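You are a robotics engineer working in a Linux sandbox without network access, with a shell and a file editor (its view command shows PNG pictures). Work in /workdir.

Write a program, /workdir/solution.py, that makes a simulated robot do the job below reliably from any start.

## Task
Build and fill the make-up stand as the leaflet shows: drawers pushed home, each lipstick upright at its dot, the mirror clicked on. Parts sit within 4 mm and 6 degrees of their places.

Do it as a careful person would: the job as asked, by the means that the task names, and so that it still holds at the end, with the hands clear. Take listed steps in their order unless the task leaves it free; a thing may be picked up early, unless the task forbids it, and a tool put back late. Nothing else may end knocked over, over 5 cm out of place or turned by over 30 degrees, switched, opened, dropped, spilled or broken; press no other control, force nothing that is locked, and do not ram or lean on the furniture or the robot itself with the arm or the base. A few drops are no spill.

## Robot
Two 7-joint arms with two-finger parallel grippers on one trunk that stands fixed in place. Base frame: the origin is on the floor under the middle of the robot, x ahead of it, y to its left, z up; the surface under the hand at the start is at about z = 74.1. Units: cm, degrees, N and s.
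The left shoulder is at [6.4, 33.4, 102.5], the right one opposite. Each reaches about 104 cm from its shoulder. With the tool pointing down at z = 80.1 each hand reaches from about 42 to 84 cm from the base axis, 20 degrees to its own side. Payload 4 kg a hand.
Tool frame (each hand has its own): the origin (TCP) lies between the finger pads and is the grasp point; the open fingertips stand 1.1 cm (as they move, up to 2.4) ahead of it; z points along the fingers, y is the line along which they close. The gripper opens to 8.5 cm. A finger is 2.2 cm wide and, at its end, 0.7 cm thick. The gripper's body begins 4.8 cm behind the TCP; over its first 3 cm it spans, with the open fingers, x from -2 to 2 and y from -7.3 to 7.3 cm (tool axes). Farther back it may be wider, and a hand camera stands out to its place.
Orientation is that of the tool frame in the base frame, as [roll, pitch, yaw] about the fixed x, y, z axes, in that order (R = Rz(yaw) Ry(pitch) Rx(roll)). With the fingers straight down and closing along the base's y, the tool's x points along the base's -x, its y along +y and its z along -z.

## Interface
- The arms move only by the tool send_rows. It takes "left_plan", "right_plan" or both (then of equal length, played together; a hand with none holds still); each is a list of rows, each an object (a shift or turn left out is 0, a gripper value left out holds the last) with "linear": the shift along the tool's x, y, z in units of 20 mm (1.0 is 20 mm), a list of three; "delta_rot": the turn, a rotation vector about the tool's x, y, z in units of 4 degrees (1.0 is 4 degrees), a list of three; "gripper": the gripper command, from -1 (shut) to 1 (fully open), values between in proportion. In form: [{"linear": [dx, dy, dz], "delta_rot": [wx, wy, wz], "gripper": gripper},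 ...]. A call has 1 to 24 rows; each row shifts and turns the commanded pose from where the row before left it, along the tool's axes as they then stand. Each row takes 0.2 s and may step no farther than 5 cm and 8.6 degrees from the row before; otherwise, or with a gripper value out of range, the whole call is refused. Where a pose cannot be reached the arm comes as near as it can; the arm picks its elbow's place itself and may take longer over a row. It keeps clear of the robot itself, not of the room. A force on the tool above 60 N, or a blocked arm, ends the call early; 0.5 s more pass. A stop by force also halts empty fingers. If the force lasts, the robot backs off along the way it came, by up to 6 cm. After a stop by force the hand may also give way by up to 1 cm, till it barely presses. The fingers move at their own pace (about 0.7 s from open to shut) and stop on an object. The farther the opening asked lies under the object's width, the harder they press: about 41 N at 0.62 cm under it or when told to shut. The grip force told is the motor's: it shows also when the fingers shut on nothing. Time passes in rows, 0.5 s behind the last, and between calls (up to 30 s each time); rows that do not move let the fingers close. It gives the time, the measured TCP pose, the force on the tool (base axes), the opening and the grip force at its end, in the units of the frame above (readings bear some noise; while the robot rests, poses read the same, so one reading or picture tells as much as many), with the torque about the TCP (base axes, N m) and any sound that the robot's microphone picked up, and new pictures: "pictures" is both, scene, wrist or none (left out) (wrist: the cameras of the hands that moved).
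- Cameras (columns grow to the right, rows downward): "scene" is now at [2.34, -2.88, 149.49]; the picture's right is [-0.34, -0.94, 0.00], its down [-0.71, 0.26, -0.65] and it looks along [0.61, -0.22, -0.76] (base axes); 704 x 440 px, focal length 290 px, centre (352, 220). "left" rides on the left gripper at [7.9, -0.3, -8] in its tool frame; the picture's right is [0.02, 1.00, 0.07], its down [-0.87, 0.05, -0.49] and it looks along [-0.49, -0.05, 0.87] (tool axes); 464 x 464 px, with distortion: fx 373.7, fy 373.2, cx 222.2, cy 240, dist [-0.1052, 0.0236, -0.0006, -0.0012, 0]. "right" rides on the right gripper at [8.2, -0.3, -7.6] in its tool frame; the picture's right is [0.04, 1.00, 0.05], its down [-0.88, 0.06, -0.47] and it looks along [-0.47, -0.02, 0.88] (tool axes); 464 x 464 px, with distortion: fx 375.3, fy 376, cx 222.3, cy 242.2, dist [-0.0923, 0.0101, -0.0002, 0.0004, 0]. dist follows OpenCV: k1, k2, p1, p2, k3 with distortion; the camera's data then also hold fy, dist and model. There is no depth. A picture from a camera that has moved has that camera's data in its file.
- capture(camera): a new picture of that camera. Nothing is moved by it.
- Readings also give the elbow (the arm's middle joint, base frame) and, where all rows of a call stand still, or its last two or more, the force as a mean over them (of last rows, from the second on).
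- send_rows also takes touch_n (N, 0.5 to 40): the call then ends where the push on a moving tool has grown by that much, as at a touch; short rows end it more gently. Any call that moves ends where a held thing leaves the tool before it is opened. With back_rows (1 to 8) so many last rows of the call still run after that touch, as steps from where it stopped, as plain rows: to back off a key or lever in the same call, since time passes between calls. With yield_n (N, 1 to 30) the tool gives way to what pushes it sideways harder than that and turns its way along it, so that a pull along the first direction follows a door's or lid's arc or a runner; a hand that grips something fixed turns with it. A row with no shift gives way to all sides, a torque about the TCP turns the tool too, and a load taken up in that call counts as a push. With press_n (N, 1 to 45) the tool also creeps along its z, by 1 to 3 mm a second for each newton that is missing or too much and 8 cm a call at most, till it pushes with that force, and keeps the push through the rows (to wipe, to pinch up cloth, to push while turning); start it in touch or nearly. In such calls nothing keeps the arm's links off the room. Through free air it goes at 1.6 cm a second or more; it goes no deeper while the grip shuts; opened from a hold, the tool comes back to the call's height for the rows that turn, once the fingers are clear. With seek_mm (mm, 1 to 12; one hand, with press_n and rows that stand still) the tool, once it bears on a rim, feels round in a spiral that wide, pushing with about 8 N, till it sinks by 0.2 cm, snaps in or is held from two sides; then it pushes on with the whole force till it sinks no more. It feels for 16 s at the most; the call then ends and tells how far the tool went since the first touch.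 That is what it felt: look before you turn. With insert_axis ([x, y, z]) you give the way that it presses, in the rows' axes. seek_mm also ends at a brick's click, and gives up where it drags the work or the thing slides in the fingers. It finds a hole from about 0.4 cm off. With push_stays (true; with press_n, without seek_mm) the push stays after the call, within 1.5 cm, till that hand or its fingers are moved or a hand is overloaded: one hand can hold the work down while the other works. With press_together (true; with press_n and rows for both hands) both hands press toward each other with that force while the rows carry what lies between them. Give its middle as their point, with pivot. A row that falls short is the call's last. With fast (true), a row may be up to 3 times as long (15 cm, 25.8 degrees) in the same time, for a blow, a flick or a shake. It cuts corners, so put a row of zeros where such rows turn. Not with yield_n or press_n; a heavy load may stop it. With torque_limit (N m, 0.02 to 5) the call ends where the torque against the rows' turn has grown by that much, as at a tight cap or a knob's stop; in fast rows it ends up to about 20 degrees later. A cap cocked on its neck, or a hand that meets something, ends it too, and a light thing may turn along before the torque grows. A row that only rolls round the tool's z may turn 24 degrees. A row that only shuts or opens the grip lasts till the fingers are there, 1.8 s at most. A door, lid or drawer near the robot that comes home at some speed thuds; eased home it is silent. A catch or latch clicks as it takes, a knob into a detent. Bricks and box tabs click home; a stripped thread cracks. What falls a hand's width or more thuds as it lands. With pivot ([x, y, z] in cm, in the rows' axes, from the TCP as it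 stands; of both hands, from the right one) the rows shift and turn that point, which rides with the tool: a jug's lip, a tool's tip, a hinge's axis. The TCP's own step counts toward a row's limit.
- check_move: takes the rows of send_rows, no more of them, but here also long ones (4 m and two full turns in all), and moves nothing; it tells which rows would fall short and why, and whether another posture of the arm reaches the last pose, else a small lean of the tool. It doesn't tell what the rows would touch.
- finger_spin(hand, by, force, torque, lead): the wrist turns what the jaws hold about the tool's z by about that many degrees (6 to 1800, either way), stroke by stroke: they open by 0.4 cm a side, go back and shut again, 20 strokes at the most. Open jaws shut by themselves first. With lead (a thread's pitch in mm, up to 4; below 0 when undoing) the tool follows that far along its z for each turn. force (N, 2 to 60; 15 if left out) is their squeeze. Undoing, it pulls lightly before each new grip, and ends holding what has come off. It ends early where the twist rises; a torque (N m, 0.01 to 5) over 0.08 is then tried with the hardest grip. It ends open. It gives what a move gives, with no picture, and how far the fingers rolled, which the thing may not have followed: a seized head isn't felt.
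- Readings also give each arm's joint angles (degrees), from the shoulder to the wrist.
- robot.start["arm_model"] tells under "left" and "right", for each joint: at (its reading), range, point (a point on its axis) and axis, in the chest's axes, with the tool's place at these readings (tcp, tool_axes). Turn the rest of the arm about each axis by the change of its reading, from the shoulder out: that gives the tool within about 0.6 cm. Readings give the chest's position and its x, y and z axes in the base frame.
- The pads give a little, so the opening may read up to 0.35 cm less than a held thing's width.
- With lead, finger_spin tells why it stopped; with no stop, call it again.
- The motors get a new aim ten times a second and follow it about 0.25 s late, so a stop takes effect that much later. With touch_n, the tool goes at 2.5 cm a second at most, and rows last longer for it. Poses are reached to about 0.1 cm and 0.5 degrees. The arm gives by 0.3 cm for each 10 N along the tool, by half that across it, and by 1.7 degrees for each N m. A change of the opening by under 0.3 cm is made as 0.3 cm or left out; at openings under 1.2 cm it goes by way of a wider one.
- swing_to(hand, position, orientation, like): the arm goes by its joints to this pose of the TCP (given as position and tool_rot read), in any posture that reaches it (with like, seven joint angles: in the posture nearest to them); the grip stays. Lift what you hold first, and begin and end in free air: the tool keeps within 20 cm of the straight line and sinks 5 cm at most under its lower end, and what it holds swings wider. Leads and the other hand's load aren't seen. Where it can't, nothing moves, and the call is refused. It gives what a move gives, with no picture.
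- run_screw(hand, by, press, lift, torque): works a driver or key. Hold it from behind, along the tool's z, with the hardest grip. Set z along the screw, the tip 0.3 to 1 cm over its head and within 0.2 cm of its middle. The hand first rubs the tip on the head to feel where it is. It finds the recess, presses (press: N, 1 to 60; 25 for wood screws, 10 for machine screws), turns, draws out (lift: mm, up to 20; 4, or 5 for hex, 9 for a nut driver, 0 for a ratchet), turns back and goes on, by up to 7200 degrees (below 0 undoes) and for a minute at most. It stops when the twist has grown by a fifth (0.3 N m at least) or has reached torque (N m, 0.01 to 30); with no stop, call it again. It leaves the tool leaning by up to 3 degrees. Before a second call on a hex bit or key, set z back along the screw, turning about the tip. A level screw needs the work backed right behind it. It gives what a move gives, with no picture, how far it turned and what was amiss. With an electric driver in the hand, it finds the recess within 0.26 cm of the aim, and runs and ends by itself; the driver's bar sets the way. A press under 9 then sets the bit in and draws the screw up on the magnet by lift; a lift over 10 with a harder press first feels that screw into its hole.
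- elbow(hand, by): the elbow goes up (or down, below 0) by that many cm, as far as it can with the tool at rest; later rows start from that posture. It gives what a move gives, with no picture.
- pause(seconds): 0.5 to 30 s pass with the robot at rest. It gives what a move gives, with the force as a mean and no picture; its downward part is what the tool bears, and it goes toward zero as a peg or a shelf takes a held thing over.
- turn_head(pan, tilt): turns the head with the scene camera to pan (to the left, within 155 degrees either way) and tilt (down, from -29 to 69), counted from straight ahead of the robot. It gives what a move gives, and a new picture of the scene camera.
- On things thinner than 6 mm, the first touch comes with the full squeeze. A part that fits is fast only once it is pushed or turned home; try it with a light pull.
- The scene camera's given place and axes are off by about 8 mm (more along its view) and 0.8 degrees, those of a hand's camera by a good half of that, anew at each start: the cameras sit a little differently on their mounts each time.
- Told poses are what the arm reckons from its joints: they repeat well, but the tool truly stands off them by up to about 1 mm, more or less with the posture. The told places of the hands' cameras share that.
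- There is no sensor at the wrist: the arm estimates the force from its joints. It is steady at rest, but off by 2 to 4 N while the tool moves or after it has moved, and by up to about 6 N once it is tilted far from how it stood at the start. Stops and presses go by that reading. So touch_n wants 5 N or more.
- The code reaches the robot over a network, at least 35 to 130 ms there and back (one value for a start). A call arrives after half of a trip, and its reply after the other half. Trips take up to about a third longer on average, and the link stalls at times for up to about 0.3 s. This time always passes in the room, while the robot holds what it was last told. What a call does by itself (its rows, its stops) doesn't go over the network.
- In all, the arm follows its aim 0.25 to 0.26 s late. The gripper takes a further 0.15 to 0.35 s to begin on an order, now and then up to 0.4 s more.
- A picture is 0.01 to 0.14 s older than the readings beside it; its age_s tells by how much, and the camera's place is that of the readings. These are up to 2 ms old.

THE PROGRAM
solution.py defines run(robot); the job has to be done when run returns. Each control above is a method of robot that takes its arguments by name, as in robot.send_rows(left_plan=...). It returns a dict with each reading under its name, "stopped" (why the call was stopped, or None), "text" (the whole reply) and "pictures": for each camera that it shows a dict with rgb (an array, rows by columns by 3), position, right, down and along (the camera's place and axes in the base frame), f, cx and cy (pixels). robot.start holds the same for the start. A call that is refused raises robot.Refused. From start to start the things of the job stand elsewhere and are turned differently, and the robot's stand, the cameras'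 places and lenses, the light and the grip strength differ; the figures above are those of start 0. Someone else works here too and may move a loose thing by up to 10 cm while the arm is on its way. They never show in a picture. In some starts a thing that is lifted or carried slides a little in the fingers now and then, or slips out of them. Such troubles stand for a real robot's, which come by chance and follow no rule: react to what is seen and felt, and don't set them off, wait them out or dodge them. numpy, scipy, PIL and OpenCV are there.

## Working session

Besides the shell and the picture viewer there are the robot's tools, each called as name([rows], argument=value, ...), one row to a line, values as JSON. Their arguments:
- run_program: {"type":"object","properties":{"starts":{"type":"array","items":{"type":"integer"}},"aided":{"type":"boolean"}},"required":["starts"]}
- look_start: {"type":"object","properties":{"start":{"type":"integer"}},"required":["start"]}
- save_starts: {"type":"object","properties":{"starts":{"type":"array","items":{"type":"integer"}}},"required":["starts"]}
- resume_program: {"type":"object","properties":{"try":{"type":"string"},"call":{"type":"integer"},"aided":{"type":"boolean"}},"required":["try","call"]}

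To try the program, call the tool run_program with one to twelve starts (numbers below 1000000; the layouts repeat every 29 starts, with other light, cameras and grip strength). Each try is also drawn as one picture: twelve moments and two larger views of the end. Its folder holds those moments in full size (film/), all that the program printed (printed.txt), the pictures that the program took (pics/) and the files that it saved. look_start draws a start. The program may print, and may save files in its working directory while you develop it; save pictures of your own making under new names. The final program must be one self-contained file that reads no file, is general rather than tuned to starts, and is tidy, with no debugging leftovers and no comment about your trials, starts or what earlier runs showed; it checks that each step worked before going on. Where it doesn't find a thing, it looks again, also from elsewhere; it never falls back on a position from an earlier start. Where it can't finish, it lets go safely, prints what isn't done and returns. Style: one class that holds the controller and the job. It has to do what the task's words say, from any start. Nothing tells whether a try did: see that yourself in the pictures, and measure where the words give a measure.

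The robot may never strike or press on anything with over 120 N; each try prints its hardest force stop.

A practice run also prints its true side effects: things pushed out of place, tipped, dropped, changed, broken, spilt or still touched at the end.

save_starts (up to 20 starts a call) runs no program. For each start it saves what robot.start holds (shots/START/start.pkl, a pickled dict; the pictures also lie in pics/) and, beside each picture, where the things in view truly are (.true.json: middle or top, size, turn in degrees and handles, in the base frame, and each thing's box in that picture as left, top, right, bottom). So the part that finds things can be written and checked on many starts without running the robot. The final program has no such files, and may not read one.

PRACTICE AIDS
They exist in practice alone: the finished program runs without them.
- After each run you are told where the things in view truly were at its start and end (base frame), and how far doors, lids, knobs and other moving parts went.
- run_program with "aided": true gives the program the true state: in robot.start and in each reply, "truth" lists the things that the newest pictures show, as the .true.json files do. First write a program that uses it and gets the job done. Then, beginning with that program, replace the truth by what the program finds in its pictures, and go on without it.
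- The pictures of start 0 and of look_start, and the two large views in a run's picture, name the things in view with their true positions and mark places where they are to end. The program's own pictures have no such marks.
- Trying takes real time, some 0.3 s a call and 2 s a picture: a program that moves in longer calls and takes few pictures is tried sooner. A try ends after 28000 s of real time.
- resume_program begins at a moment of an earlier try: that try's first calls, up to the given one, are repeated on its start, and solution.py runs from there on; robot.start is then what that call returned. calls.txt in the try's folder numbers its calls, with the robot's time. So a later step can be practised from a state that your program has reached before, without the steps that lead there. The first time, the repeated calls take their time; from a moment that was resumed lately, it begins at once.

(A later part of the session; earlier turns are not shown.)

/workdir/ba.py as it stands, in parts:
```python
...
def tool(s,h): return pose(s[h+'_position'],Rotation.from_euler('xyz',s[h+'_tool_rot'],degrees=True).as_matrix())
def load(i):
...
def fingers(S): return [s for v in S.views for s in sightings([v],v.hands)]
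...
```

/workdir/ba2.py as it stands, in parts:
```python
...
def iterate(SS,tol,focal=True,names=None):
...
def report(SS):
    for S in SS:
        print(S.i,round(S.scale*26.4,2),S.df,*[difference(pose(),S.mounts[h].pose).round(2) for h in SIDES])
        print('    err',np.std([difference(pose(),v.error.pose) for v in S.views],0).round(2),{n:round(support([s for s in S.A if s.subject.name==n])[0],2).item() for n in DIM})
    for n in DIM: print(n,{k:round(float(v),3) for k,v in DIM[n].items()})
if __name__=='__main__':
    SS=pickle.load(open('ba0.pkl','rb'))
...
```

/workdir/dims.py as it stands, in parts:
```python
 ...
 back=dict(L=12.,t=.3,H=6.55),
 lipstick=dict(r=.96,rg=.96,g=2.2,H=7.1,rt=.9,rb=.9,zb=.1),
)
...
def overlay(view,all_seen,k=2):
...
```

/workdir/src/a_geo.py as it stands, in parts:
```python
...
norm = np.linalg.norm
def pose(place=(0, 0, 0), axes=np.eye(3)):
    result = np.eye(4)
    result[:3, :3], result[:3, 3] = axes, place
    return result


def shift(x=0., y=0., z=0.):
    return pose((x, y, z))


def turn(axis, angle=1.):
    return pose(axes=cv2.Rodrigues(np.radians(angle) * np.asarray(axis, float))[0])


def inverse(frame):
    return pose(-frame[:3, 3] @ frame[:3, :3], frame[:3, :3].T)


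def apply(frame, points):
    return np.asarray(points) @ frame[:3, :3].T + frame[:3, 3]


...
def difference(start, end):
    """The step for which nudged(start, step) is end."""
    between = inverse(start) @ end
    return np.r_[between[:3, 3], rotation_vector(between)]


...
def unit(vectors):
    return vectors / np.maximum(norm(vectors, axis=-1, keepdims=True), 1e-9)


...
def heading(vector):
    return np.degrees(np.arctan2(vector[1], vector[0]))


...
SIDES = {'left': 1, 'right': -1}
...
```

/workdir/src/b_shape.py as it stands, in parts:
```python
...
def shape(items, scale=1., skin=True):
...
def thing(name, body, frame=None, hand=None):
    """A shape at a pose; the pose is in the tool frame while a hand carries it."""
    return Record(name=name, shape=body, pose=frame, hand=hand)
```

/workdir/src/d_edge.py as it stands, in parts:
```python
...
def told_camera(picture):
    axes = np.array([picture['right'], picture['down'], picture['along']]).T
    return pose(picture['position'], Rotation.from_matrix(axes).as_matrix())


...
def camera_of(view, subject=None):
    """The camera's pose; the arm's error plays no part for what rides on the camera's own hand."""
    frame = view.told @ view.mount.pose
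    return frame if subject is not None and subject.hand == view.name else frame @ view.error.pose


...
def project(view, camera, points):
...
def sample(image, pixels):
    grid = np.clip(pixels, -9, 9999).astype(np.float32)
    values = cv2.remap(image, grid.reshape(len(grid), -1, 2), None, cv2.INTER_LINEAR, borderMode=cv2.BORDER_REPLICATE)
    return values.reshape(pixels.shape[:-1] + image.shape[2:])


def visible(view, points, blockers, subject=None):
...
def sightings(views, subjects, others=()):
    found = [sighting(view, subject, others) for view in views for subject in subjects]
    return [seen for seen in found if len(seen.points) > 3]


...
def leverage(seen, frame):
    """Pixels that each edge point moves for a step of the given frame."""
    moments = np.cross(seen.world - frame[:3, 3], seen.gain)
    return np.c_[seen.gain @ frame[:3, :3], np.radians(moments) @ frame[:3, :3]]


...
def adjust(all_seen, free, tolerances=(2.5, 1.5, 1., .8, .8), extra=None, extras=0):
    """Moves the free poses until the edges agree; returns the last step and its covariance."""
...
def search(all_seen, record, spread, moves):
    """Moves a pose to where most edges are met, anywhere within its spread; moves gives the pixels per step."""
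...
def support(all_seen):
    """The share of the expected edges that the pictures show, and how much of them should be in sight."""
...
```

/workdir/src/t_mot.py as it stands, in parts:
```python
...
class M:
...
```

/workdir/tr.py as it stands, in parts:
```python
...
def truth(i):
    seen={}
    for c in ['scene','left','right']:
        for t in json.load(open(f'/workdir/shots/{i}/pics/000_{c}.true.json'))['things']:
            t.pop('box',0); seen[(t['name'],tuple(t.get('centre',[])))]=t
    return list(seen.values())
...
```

```bash
cd /workdir && cat > ba3.py <<'EOF'
import ba2
from ba2 import *
def frees(S): return [(m,np.array([.5]*3+[.6]*3),pose()) for m in S.mounts.values()]+[(v.error,np.array([.03]*3+[.04]*3),pose()) for v in S.views]+[(t,np.array([1,1,1,.02,.02,1]) if t.name not in('upright','back') else np.array([1,1,1,.5,.5,1]),t.true) for t in S.things]
ba2.frees=frees
if __name__=='__main__':
    SS,D=pickle.load(open('ba1.pkl','rb'))
    DIM['hand'].update(D['hand']);DIM['deck'].update(D['deck']);DIM['deck'].update(H=.85);DIM['drawer'].update(k0=2.15,k1=4.2);DIM['lipstick'].update(g=2.6)
    for S in SS:
        for t in S.things:
            if t.name!='deck': t.pose=shift(z=-.22)@t.pose
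    for tol in (4,3,3,2,2,1.5,1,1,.8,.8): iterate(SS,tol,0)
    report(SS)
    for S in SS: print(S.i,*[(t.name[:2],difference(pose(t.true[:3,3]),pose(t.pose[:3,3]))[:3].round(2).tolist()) for t in S.things[:1]+S.things[3:10]])
    pickle.dump((SS,DIM),open('ba2.pkl','wb'))
    S=SS[0];cv2.imwrite('v/a.jpg',np.vstack([np.hstack([overlay(S.views[k],S.A) for k in ks]) for ks in ((11,12),(15,20))]))
EOF
time python ba3.py
```

```text
0 25.33 [0.04  0.033 0.181 0.069] [-0.05 -0.02 -0.09  0.33 -0.04  0.31] [-0.18  0.42  0.13  0.03 -0.19 -0.24]
    err [0.02 0.02 0.02 0.02 0.02 0.02] {'base': 0.91, 'deck': 0.86, 'drawer': 0.86, 'hand': 0.92, 'upright': 0.88, 'back': 0.88, 'lipstick': 0.82}
3 25.3 [-0.212  0.014  0.199 -0.03 ] [ 0.5  -0.09 -0.22  0.3   0.09 -0.4 ] [-0.3   0.24 -0.34 -0.29 -0.1  -0.3 ]
    err [0.02 0.02 0.02 0.02 0.03 0.03] {'base': 0.88, 'deck': 0.82, 'drawer': 0.83, 'hand': 0.89, 'upright': 0.82, 'back': 0.87, 'lipstick': 0.78}
4 25.8 [-0.239 -0.424  0.007  0.499] [-0.49 -0.26  0.8   0.08 -0.06 -0.32] [ 0.18  0.38  0.03 -0.38  0.6  -0.64]
    err [0.02 0.04 0.03 0.04 0.03 0.02] {'base': 0.83, 'deck': 0.78, 'drawer': 0.88, 'hand': 0.89, 'upright': 0.83, 'back': 0.86, 'lipstick': 0.77}
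7 25.52 [ 0.048 -0.077 -0.018  0.034] [ 0.37  0.23 -0.44  0.01 -0.15  0.48] [ 0.24  0.17  0.13 -0.2   0.21 -0.36]
    err [0.03 0.02 0.01 0.03 0.05 0.02] {'base': 0.88, 'deck': 0.86, 'drawer': 0.85, 'hand': 0.9, 'upright': 0.7, 'back': 0.72, 'lipstick': 0.78}
17 24.67 [0.058 0.097 0.105 0.078] [ 0.4  -0.1  -0.06  0.12 -0.22 -0.11] [-0.09  0.05 -0.88 -0.04 -0.15 -0.  ]
    err [0.02 0.02 0.02 0.03 0.02 0.02] {'base': 0.91, 'deck': 0.83, 'drawer': 0.82, 'hand': 0.9, 'upright': 0.76, 'back': 0.82, 'lipstick': 0.8}
22 26.21 [ 0.154  0.07  -0.101  0.091] [ 0.01 -0.01  0.59  0.07  0.04 -0.28] [-0.37  0.16 -0.29  0.59  0.23  0.1 ]
    err [0.02 0.03 0.02 0.03 0.02 0.02] {'base': 0.9, 'deck': 0.85, 'drawer': 0.84, 'hand': 0.91, 'upright': 0.85, 'back': 0.93, 'lipstick': 0.79}
base {'L': 13.219, 'W': 7.494, 'H': 1.108, 'sx': 11.81, 'sy': 0.099, 'sw': 0.438, 'sl': 2.548, 'gy': 6.555, 'gw': 0.335, 'gl': 12.058}
deck {'L': 13.208, 'y0': -6.588, 'y1': 7.391, 'H': 0.875, 'sx': 11.813, 'sw': 0.429, 'sl': 2.549, 'hx': 10.813, 'hy0': -2.406, 'hy1': 1.809, 'hz': 2.889, 'p': 3.603, 'oy': 0.103, 'r': 0.996, 'dy': -1.679, 'dr': 0.473, 'c1': 5.551, 'c2': 9.976, 'cy': 5.212, 'cr': 0.933, 'cz': 3.755, 'q': 1.178, 'qi': 0.632, 'qz': 3.641, 'qy': 5.211}
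drawer {'x': 5.341, 'y': 5.993, 'H': 5.344, 'wx': 4.965, 'wy': 5.614, 'kx': 0.747, 'ky': -7.938, 'k0': 1.977, 'k1': 4.022}
hand {'x': 1.103, 'xf': -1.088, 'yi': 0.005, 'yr': 0.156, 'yo': 0.664, 't': 0.012, 'tc': -0.272, 'root': -3.732, 'yt': 0.007, 'tilt': -0.001}
upright {'t': 0.394, 'L': 5.979, 'z0': 0.85, 'z1': 6.596, 'z2': 7.228, 'tl': 2.488, 'c': -0.003, 'ch': -0.0}
back {'L': 11.99, 't': 0.297, 'H': 6.321}
lipstick {'r': 0.919, 'rg': 0.915, 'g': 2.608, 'H': 7.059, 'rt': 0.94, 'rb': 0.922, 'zb': 0.12}
0 ('ba', [0.04, -0.08, 0.23]) ('up', [0.05, -0.05, -0.07]) ('ba', [0.01, -0.07, 0.09]) ('dr', [-0.03, -0.0, 0.07]) ('dr', [-0.03, -0.08, 0.07]) ('de', [0.1, -0.04, 0.0]) ('li', [0.06, -0.02, -0.08]) ('li', [0.0, -0.0, -0.05])
3 ('ba', [-0.0, 0.08, 0.18]) ('up', [0.0, 0.12, -0.16]) ('ba', [-0.06, 0.16, -0.02]) ('dr', [0.06, 0.05, 0.02]) ('dr', [-0.02, 0.11, -0.01]) ('de', [-0.05, 0.04, -0.04]) ('li', [0.1, 0.02, -0.13]) ('li', [0.03, -0.02, -0.14])
4 ('ba', [0.09, -0.02, 0.21]) ('up', [0.0, 0.03, -0.1]) ('ba', [0.04, 0.03, 0.07]) ('dr', [-0.02, -0.02, 0.04]) ('dr', [-0.03, 0.01, 0.05]) ('de', [0.12, -0.05, -0.02]) ('li', [0.01, 0.01, -0.09]) ('li', [0.01, -0.09, -0.07])
7 ('ba', [-0.01, 0.02, 0.26]) ('up', [-0.03, -0.04, -0.04]) ('ba', [-0.02, -0.02, 0.13]) ('dr', [0.07, -0.02, 0.09]) ('dr', [-0.01, -0.05, 0.09]) ('de', [-0.09, -0.06, 0.01]) ('li', [-0.01, -0.03, -0.05]) ('li', [0.01, 0.02, -0.06])
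17 ('ba', [-0.04, -0.01, 0.2]) ('up', [-0.12, 0.05, 0.01]) ('ba', [-0.08, -0.03, 0.16]) ('dr', [-0.07, 0.01, 0.07]) ('dr', [-0.08, -0.01, 0.05]) ('de', [0.03, 0.12, -0.07]) ('li', [0.0, 0.03, -0.08]) ('li', [-0.04, 0.05, -0.03])
22 ('ba', [0.0, -0.01, 0.24]) ('up', [0.04, -0.01, -0.06]) ('ba', [0.04, -0.06, 0.08]) ('dr', [0.02, -0.03, 0.08]) ('dr', [0.05, 0.01, 0.07]) ('de', [-0.01, -0.08, 0.0]) ('li', [0.09, 0.02, -0.08]) ('li', [0.01, 0.03, -0.04])
real	0m56.617s
user	1m18.405s
sys	0m1.399s
```

View /workdir/v/a.jpg

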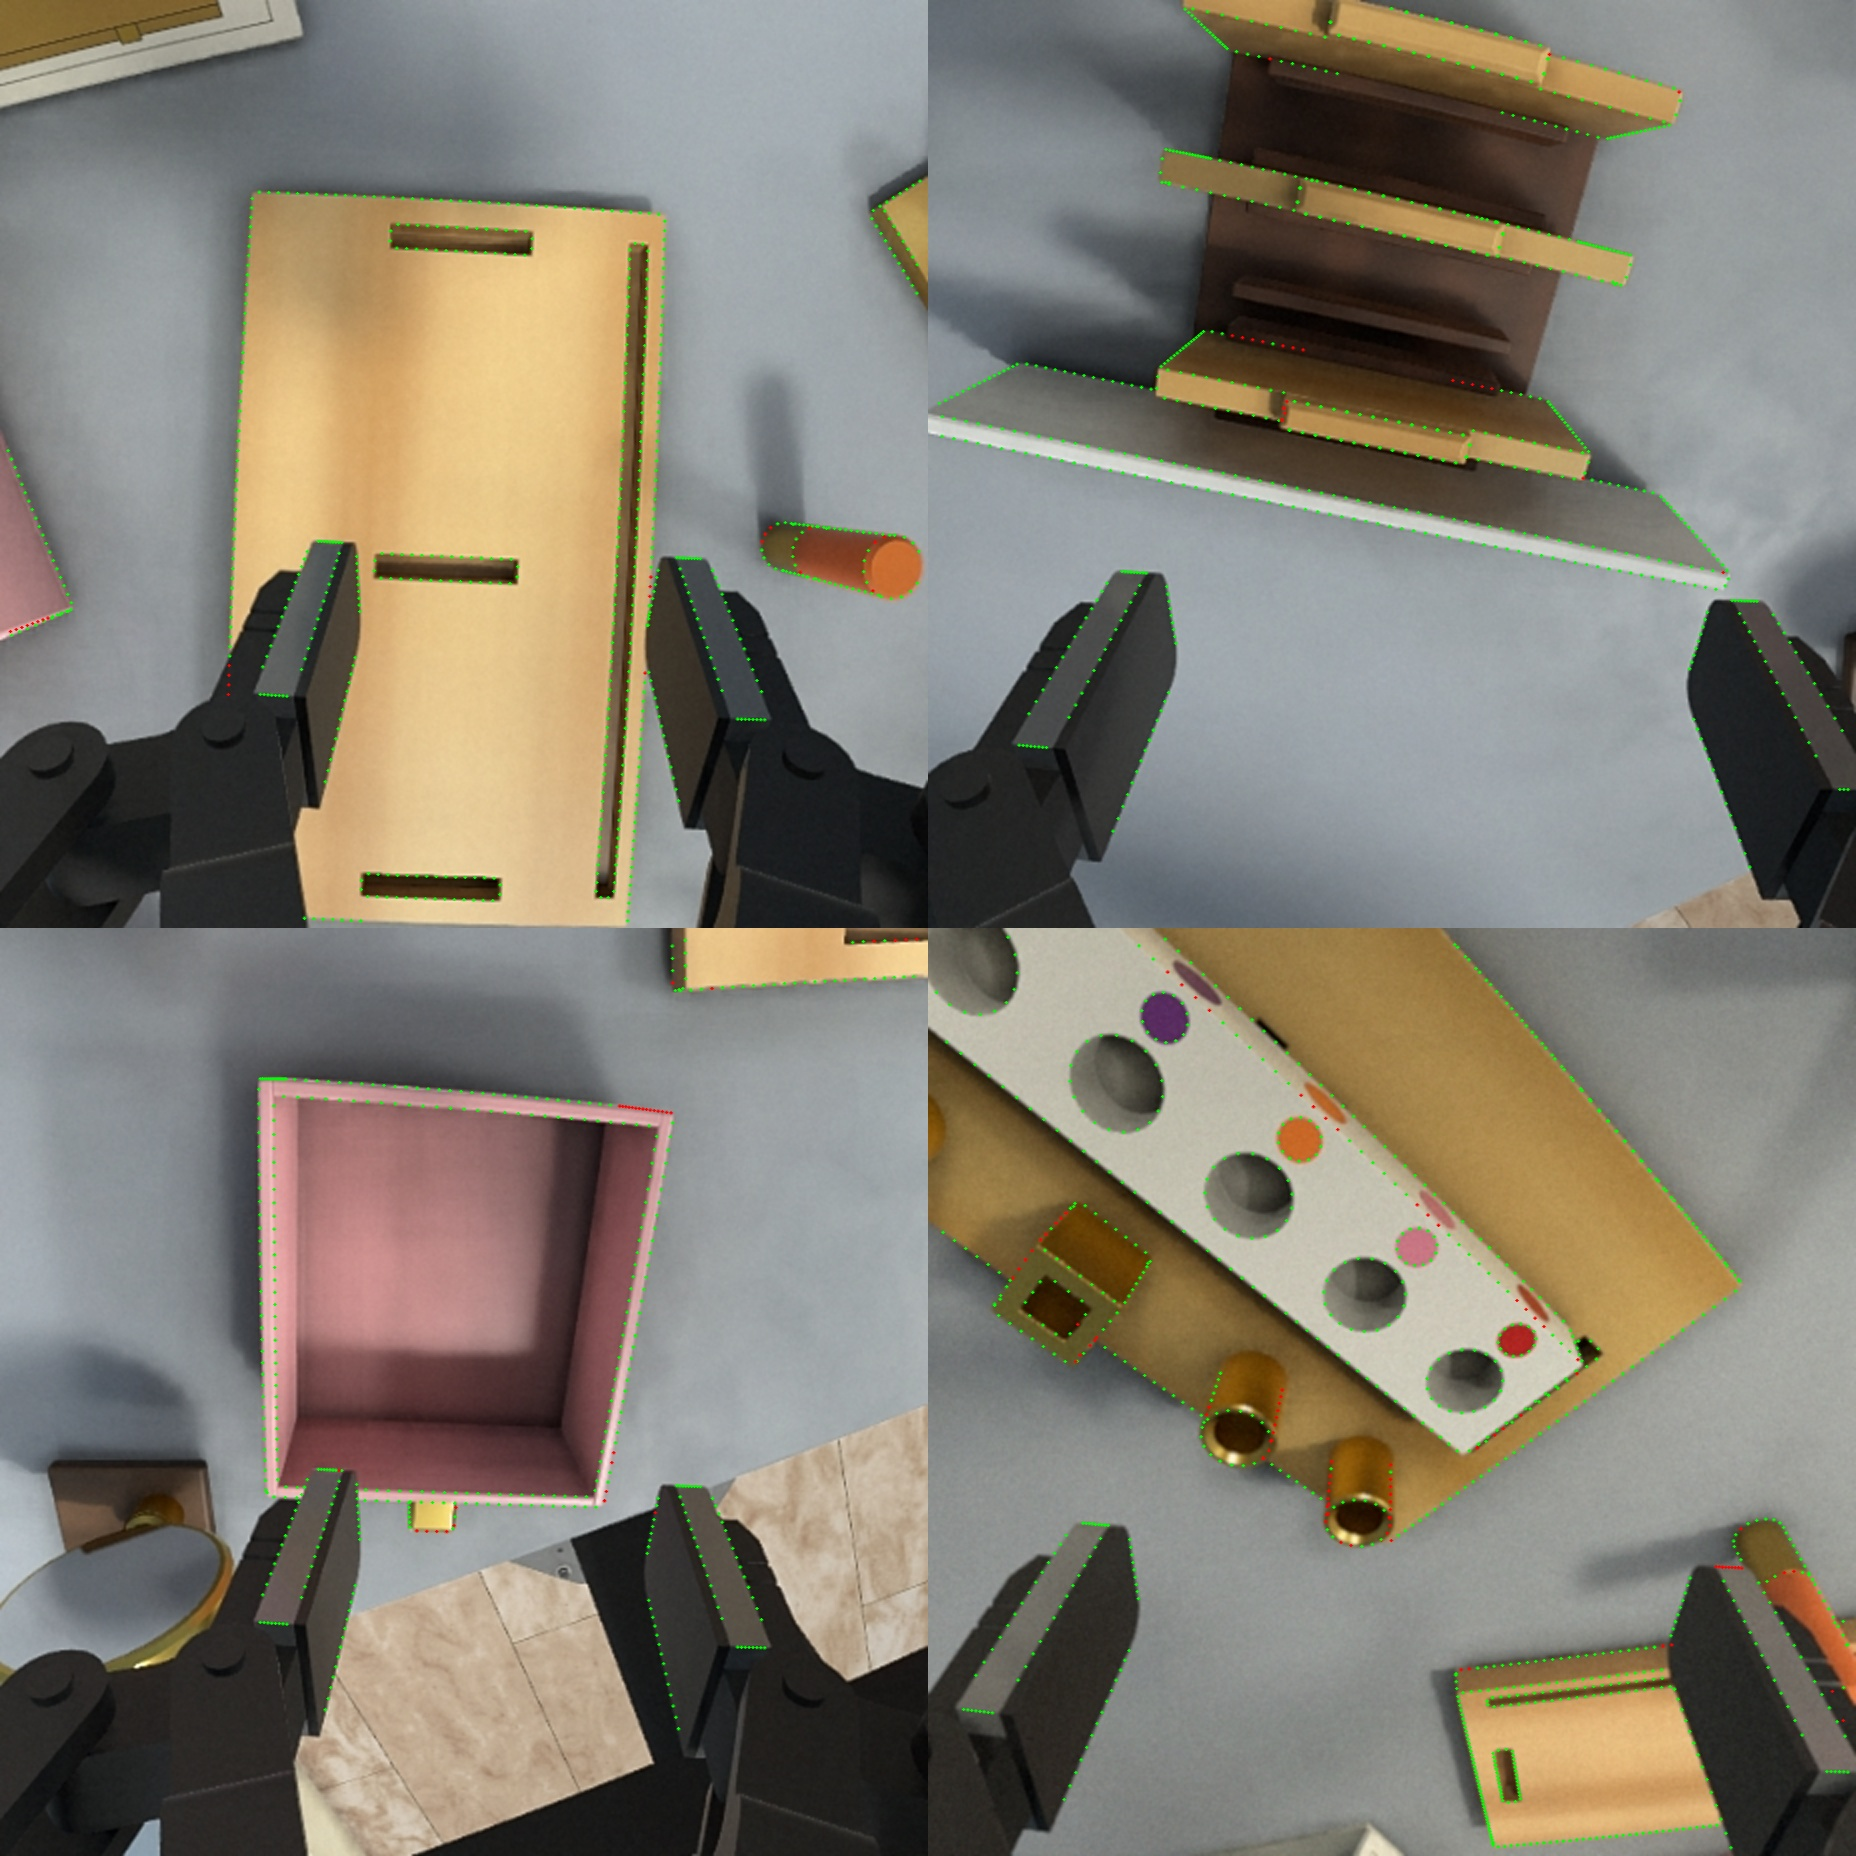

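```bash
cd /workdir && cat > ba4.py <<'EOF'
import ba3,glob
from ba3 import *
def ortho(v,F,ur,vr,ppc=40,grid=1,gamma=.8):
    a=np.arange(ur[0],ur[1],1/ppc);b=np.arange(vr[1],vr[0],-1/ppc)
    P=apply(F,np.stack(np.broadcast_arrays(a[None],b[:,None],0),-1))
    im=sample(v.rgb,project(v,camera_of(v),P))[:,:,::-1]
    im=np.ascontiguousarray((255*(im/255.)**gamma).astype(np.uint8))
    if grid:
      for x in np.arange(np.ceil(ur[0]),ur[1],grid):
        for y in np.arange(np.ceil(vr[0]),vr[1],grid):
            cv2.circle(im,(int(round((x-ur[0])*ppc)),int(round((vr[1]-y)*ppc))),2 if x%5==0 and y%5==0 else 1,(0,0,255) if x==0 or y==0 else (0,255,0),-1)
    return im
def facing(v,p):
    d=np.array(p)-camera_of(v)[:3,3]; return pose(p)@turn(Z,heading(d)-90)@turn(X,90)
def ray(v,u):
    K=np.array([[v.focal[0],0,v.centre[0]],[0,v.focal[1],v.centre[1]],[0,0,1]])
    x=cv2.undistortPoints(np.array([[u]],float),K,np.array(v.lens,float))[0,0];C=camera_of(v);return C[:3,3],unit(C[:3,:3]@np.r_[x,1])
def tri(obs):
    A=0;b=0
    for v,u in obs:
        o,d=ray(v,u);M=np.eye(3)-np.outer(d,d);A=A+M;b=b+M@o
    return np.linalg.solve(A,b)
if __name__=='__main__':
    SS,D=pickle.load(open('ba2.pkl','rb'))
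    for n in D: DIM[n].update(D[n])
    s0=pickle.load(open('shots/1/start.pkl','rb'));DD=[];names=[]
    for f in sorted(glob.glob('runs/005_start1/pics/*t.png')):
        h='left' if 'left' in f else 'right';c=vt.load(f);T=told_camera(c)@inverse(inverse(tool(s0,h))@told_camera(s0['pictures'][h]))
        DD.append({h+'_position':T[:3,3],h+'_tool_rot':Rotation.from_matrix(T[:3,:3]).as_euler('xyz',degrees=True),h+'_opening':8.53,'pictures':{h:c}});names.append(f.split('/')[-1][:3])
    vt.survey=lambda i:DD
    S=load(1);S.things[0].pose=S.things[0].true=shift(z=.22)@S.things[0].pose
    for h in SIDES:
        F=[s for s in fingers(S) if s.view.name==h]
        search(F[:3],S.mounts[h],[.4,.4,.5,.1,.1,.4],lambda s:-leverage(s,camera_of(s.view,s.subject)))
        adjust(F,[(S.mounts[h],np.array([.5]*6),pose())])
    A=sightings(S.views,S.things,S.things);adjust(A+fingers(S),frees(S),(4,3,3,2,2,1.5,1,.8,.8));print(support(A))
    V=dict(zip(names,S.views));pickle.dump((S,V),open('s1.pkl','wb'))
    def px(x,y): return np.array([463-((x%644)/644*464-.5),463-((y%644)/644*464-.5)])
    post=tri([(V['009'],px(1707,977)),(V['011'],px(404,1575)),(V['008'],px(1054,1014))]);print(post,S.z,S.scale)
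    col=tri([(V['025'],px(1011,1122)),(V['027'],px(1653,1100)),(V['031'],px(831,1556))]);print(col)
    ims=[ortho(V['011'],facing(V['011'],[*post[:2],S.z]),(-2,2),(-1,14.5),42)]
    for p in ([48.7,-26.3],[49.9,-30.5]): ims.append(ortho(V['009'],facing(V['009'],[*p,S.z]),(-2,2),(-1,14.5),42))
    ims.append(ortho(V['031'],facing(V['031'],[*col[:2],S.z]),(-3,3),(-1,14.5),42))
    for k in ('025','027','031'): ims.append(ortho(V[k],pose([*col[:2],S.z])@turn(Z,-108)@turn(X,90),(-4.5,4.5),(-1,14.5),42))
    cv2.imwrite('v/a.jpg',np.hstack(ims))
EOF
python ba4.py
```

```text
(np.float64(0.8301573761316307), np.float64(16484.575929826573))
[ 52.106 -38.982  82.615] 74.2 0.9810606060606061
[55.399 14.256 75.544]
```

View /workdir/v/a.jpg

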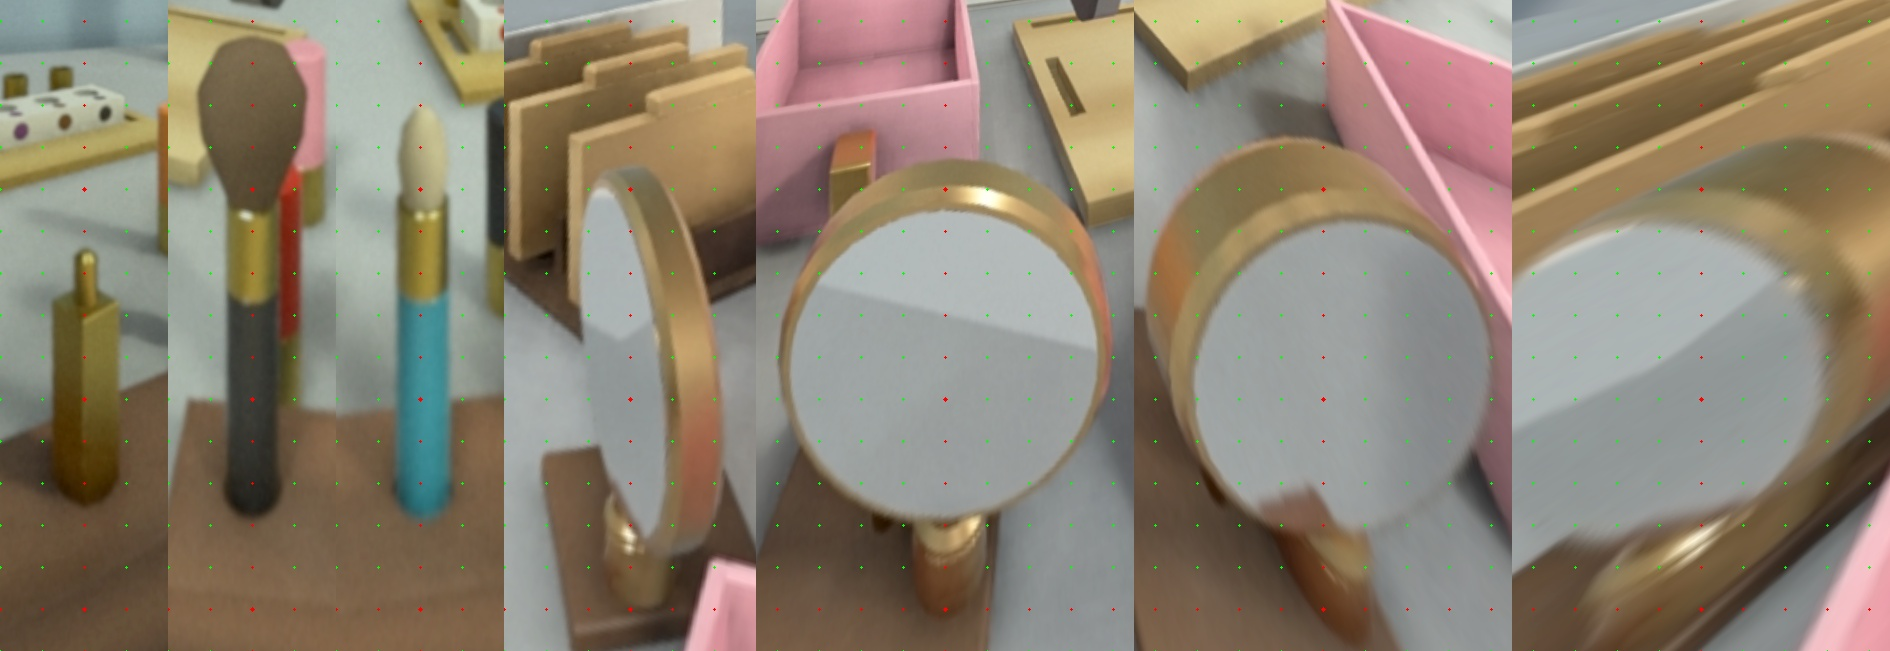

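```bash
cd /workdir && cat > col.py <<'EOF'
from ba4 import *
SS,D=pickle.load(open('ba2.pkl','rb'))
for n in D: DIM[n].update(D[n])
SS.append(pickle.load(open('s1.pkl','rb'))[0])
def table_colour(v,z):
    P=np.stack(np.meshgrid(np.arange(48,95,1.),np.arange(-55,52,1.),[z]),-1).reshape(-1,3)
    u=project(v,camera_of(v),P);u=u[visible(v,P,[])]
    c=np.log(sample(v.smooth,u)+4);ch=c-c.mean(1,keepdims=True)
    m=np.median(ch,0)
    for r in (.1,.06,.04): k=norm(ch-m,axis=1)<max(r,np.percentile(norm(ch-m,axis=1),15));m=ch[k].mean(0)
    return m+np.percentile(c[k].mean(1),60)
out={}
for S in SS:
    ths=[thing(t.full if t.name=='lipstick' else t.name,shape(globals()['m_'+t.name](Record(**DIM[t.name])),S.scale),t.pose) for t in S.things]
    for t in truth(S.i):
        if 'brush' in t['name']:
            b='black' in t['name']
            ths.append(thing(t['name'][:5],shape(rod(0,0,(3,7.8),.6,'handle')+rod(0,0,(7.9,9.7),.6,'brass')+rod(0,0,(11,13) if b else (10,11.5),1 if b else .45,'head')+box(1.1,1.1,(2.5,2.6),'block'),S.scale),shift(*t['centre'][:2],S.z)))
    for h in SIDES:
        acc={};tc=[]
        for v in [v for v in S.views if v.name==h][:8]:
            t0=table_colour(v,S.z);tc.append(t0);C=camera_of(v)
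            for t in ths:
                P=apply(t.pose,t.shape.skin);N=t.shape.normals@t.pose[:3,:3].T
                k=visible(v,P,ths)&((N*unit(C[:3,3]-P)).sum(1)>.4)
                if k.sum()==0: continue
                c=np.log(sample(v.smooth,project(v,C,P[k]))+4)-t0
                for col in set(t.shape.colours[k]): acc.setdefault((t.name if col!='brass' or 'lip' not in t.name else 'lip',str(col)),[]).append(c[t.shape.colours[k]==col])
        print(S.i,h,np.exp(np.mean(tc,0)).round(),np.std(tc,0).round(2),end='; ')
        for k,c in acc.items():
            c=np.vstack(c);f=np.c_[c[:,0]-c[:,1],c[:,1]-c[:,2],c.max(1)];out.setdefault(k,[]).append(np.percentile(f,[16,50,84],0))
print()
for k,a in sorted(out.items()):
    a=np.array(a);print(k,'med',a[:,1].mean(0).round(2),'min',a[:,1].min(0).round(2),'max',a[:,1].max(0).round(2),'within',((a[:,2]-a[:,0])/2).mean(0).round(2))
cv2.imwrite('v/a.jpg',np.vstack([np.hstack([cv2.resize(S.views[k].rgb[:,:,::-1],(320,320),interpolation=cv2.INTER_AREA) for S in SS[:6]]) for k in (6,9,13)]))
EOF
python col.py
```

```text
0 left [149. 155. 158.] [0.07 0.07 0.07]; 0 right [145. 147. 143.] [0.05 0.05 0.05]; 3 left [157. 161. 149.] [0.04 0.04 0.04]; 3 right [134. 128. 125.] [0.06 0.06 0.06]; 4 left [127. 118. 129.] [0.08 0.07 0.07]; 4 right [121. 121. 134.] [0.05 0.05 0.05]; 7 left [105. 110. 110.] [0.22 0.31 0.39]; 7 right [134. 128. 118.] [0.11 0.11 0.11]; 17 left [113. 121. 128.] [0.06 0.06 0.06]; 17 right [122. 122. 131.] [0.04 0.04 0.04]; 22 left [166. 143. 118.] [0.12 0.1  0.18]; 22 right [125. 121. 115.] [0.04 0.12 0.14]; 1 left [170. 172. 165.] [0.09 0.1  0.11]; 1 right [153. 164. 153.] [0.04 0.04 0.04]; 
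('back', 'white') med [ 0.    0.03 -0.07] min [-0.22 -0.18 -0.53] max [0.09 0.08 0.59] within [0.05 0.04 0.29]
('base', 'wood') med [0.19 0.44 0.28] min [0.01 0.35 0.08] max [0.29 0.57 0.45] within [0.06 0.08 0.18]
('black', 'block') med [ 0.24  0.2  -0.47] min [ 0.17  0.13 -0.64] max [ 0.29  0.24 -0.31] within [0.05 0.05 0.22]
('black', 'brass') med [ 0.21  0.49 -0.6 ] min [ 0.   -0.02 -1.59] max [ 0.29  0.74 -0.23] within [0.03 0.1  0.17]
('black', 'handle') med [ 0.11  0.06 -1.28] min [ 0.02 -0.03 -1.48] max [ 0.2   0.11 -1.01] within [0.05 0.07 0.2 ]
('black', 'head') med [ 0.3   0.23 -0.26] min [ 0.23  0.15 -0.5 ] max [ 0.35  0.33 -0.08] within [0.01 0.02 0.14]
('cocoa lipstick', 'red') med [ 0.43  0.28 -0.53] min [ 0.26  0.17 -1.01] max [ 0.63  0.47 -0.15] within [0.1  0.11 0.2 ]
('coral lipstick', 'red') med [0.59 0.55 0.25] min [ 0.38  0.4  -0.18] max [0.7  0.78 0.67] within [0.09 0.12 0.25]
('deck', 'brass') med [ 0.36  1.12 -0.32] min [ 0.27  0.61 -0.53] max [ 0.51  1.73 -0.11] within [0.09 0.4  0.3 ]
('deck', 'white') med [0.04 0.05 0.14] min [-0.09 -0.43 -0.26] max [0.09 0.13 0.35] within [0.03 0.03 0.23]
('deck', 'wood') med [ 0.2   0.43 -0.07] min [ 0.1  -0.01 -0.62] max [0.28 0.59 0.11] within [0.03 0.09 0.24]
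('drawer', 'brass') med [ 0.21  0.67 -0.19] min [-0.12  0.53 -0.36] max [ 0.33  1.12 -0.06] within [0.12 0.22 0.13]
('drawer', 'pink') med [0.39 0.01 0.15] min [ 0.33 -0.11 -0.  ] max [0.46 0.14 0.32] within [0.09 0.03 0.24]
('lip', 'brass') med [ 0.2   0.43 -0.39] min [ 0.07  0.07 -0.51] max [ 0.25  0.6  -0.19] within [0.07 0.22 0.14]
('onyx lipstick', 'red') med [ 0.03  0.02 -1.23] min [ 0.01 -0.   -1.38] max [ 0.09  0.08 -1.07] within [0.03 0.03 0.19]
('plum lipstick', 'red') med [ 0.54 -0.63 -0.34] min [ 0.4  -0.82 -0.68] max [ 0.72 -0.5  -0.14] within [0.1  0.11 0.16]
('rose lipstick', 'red') med [ 0.48 -0.17  0.15] min [ 0.34 -0.24 -0.15] max [ 0.57 -0.07  0.44] within [0.03 0.04 0.16]
('ruby lipstick', 'red') med [ 1.34 -0.16  0.  ] min [ 1.05 -0.44 -0.26] max [1.55 0.57 0.22] within [0.28 0.1  0.23]
('teal ', 'block') med [ 0.24  0.21 -0.36] min [ 0.18  0.15 -0.51] max [ 0.3   0.24 -0.11] within [0.1  0.06 0.21]
('teal ', 'brass') med [ 0.1   0.55 -0.32] min [-0.2   0.21 -0.51] max [ 0.33  0.8  -0.16] within [0.21 0.25 0.14]
('teal ', 'handle') med [-0.47  0.06 -0.63] min [-0.96 -0.13 -1.51] max [ 0.34  0.21 -0.11] within [0.09 0.02 0.13]
('teal ', 'head') med [0.13 0.22 0.3 ] min [ 0.09  0.18 -0.01] max [0.17 0.28 0.53] within [0.01 0.01 0.11]
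('upright', 'wood') med [ 0.23  0.47 -0.19] min [ 0.09  0.34 -0.52] max [0.33 0.58 0.26] within [0.08 0.09 0.42]
```

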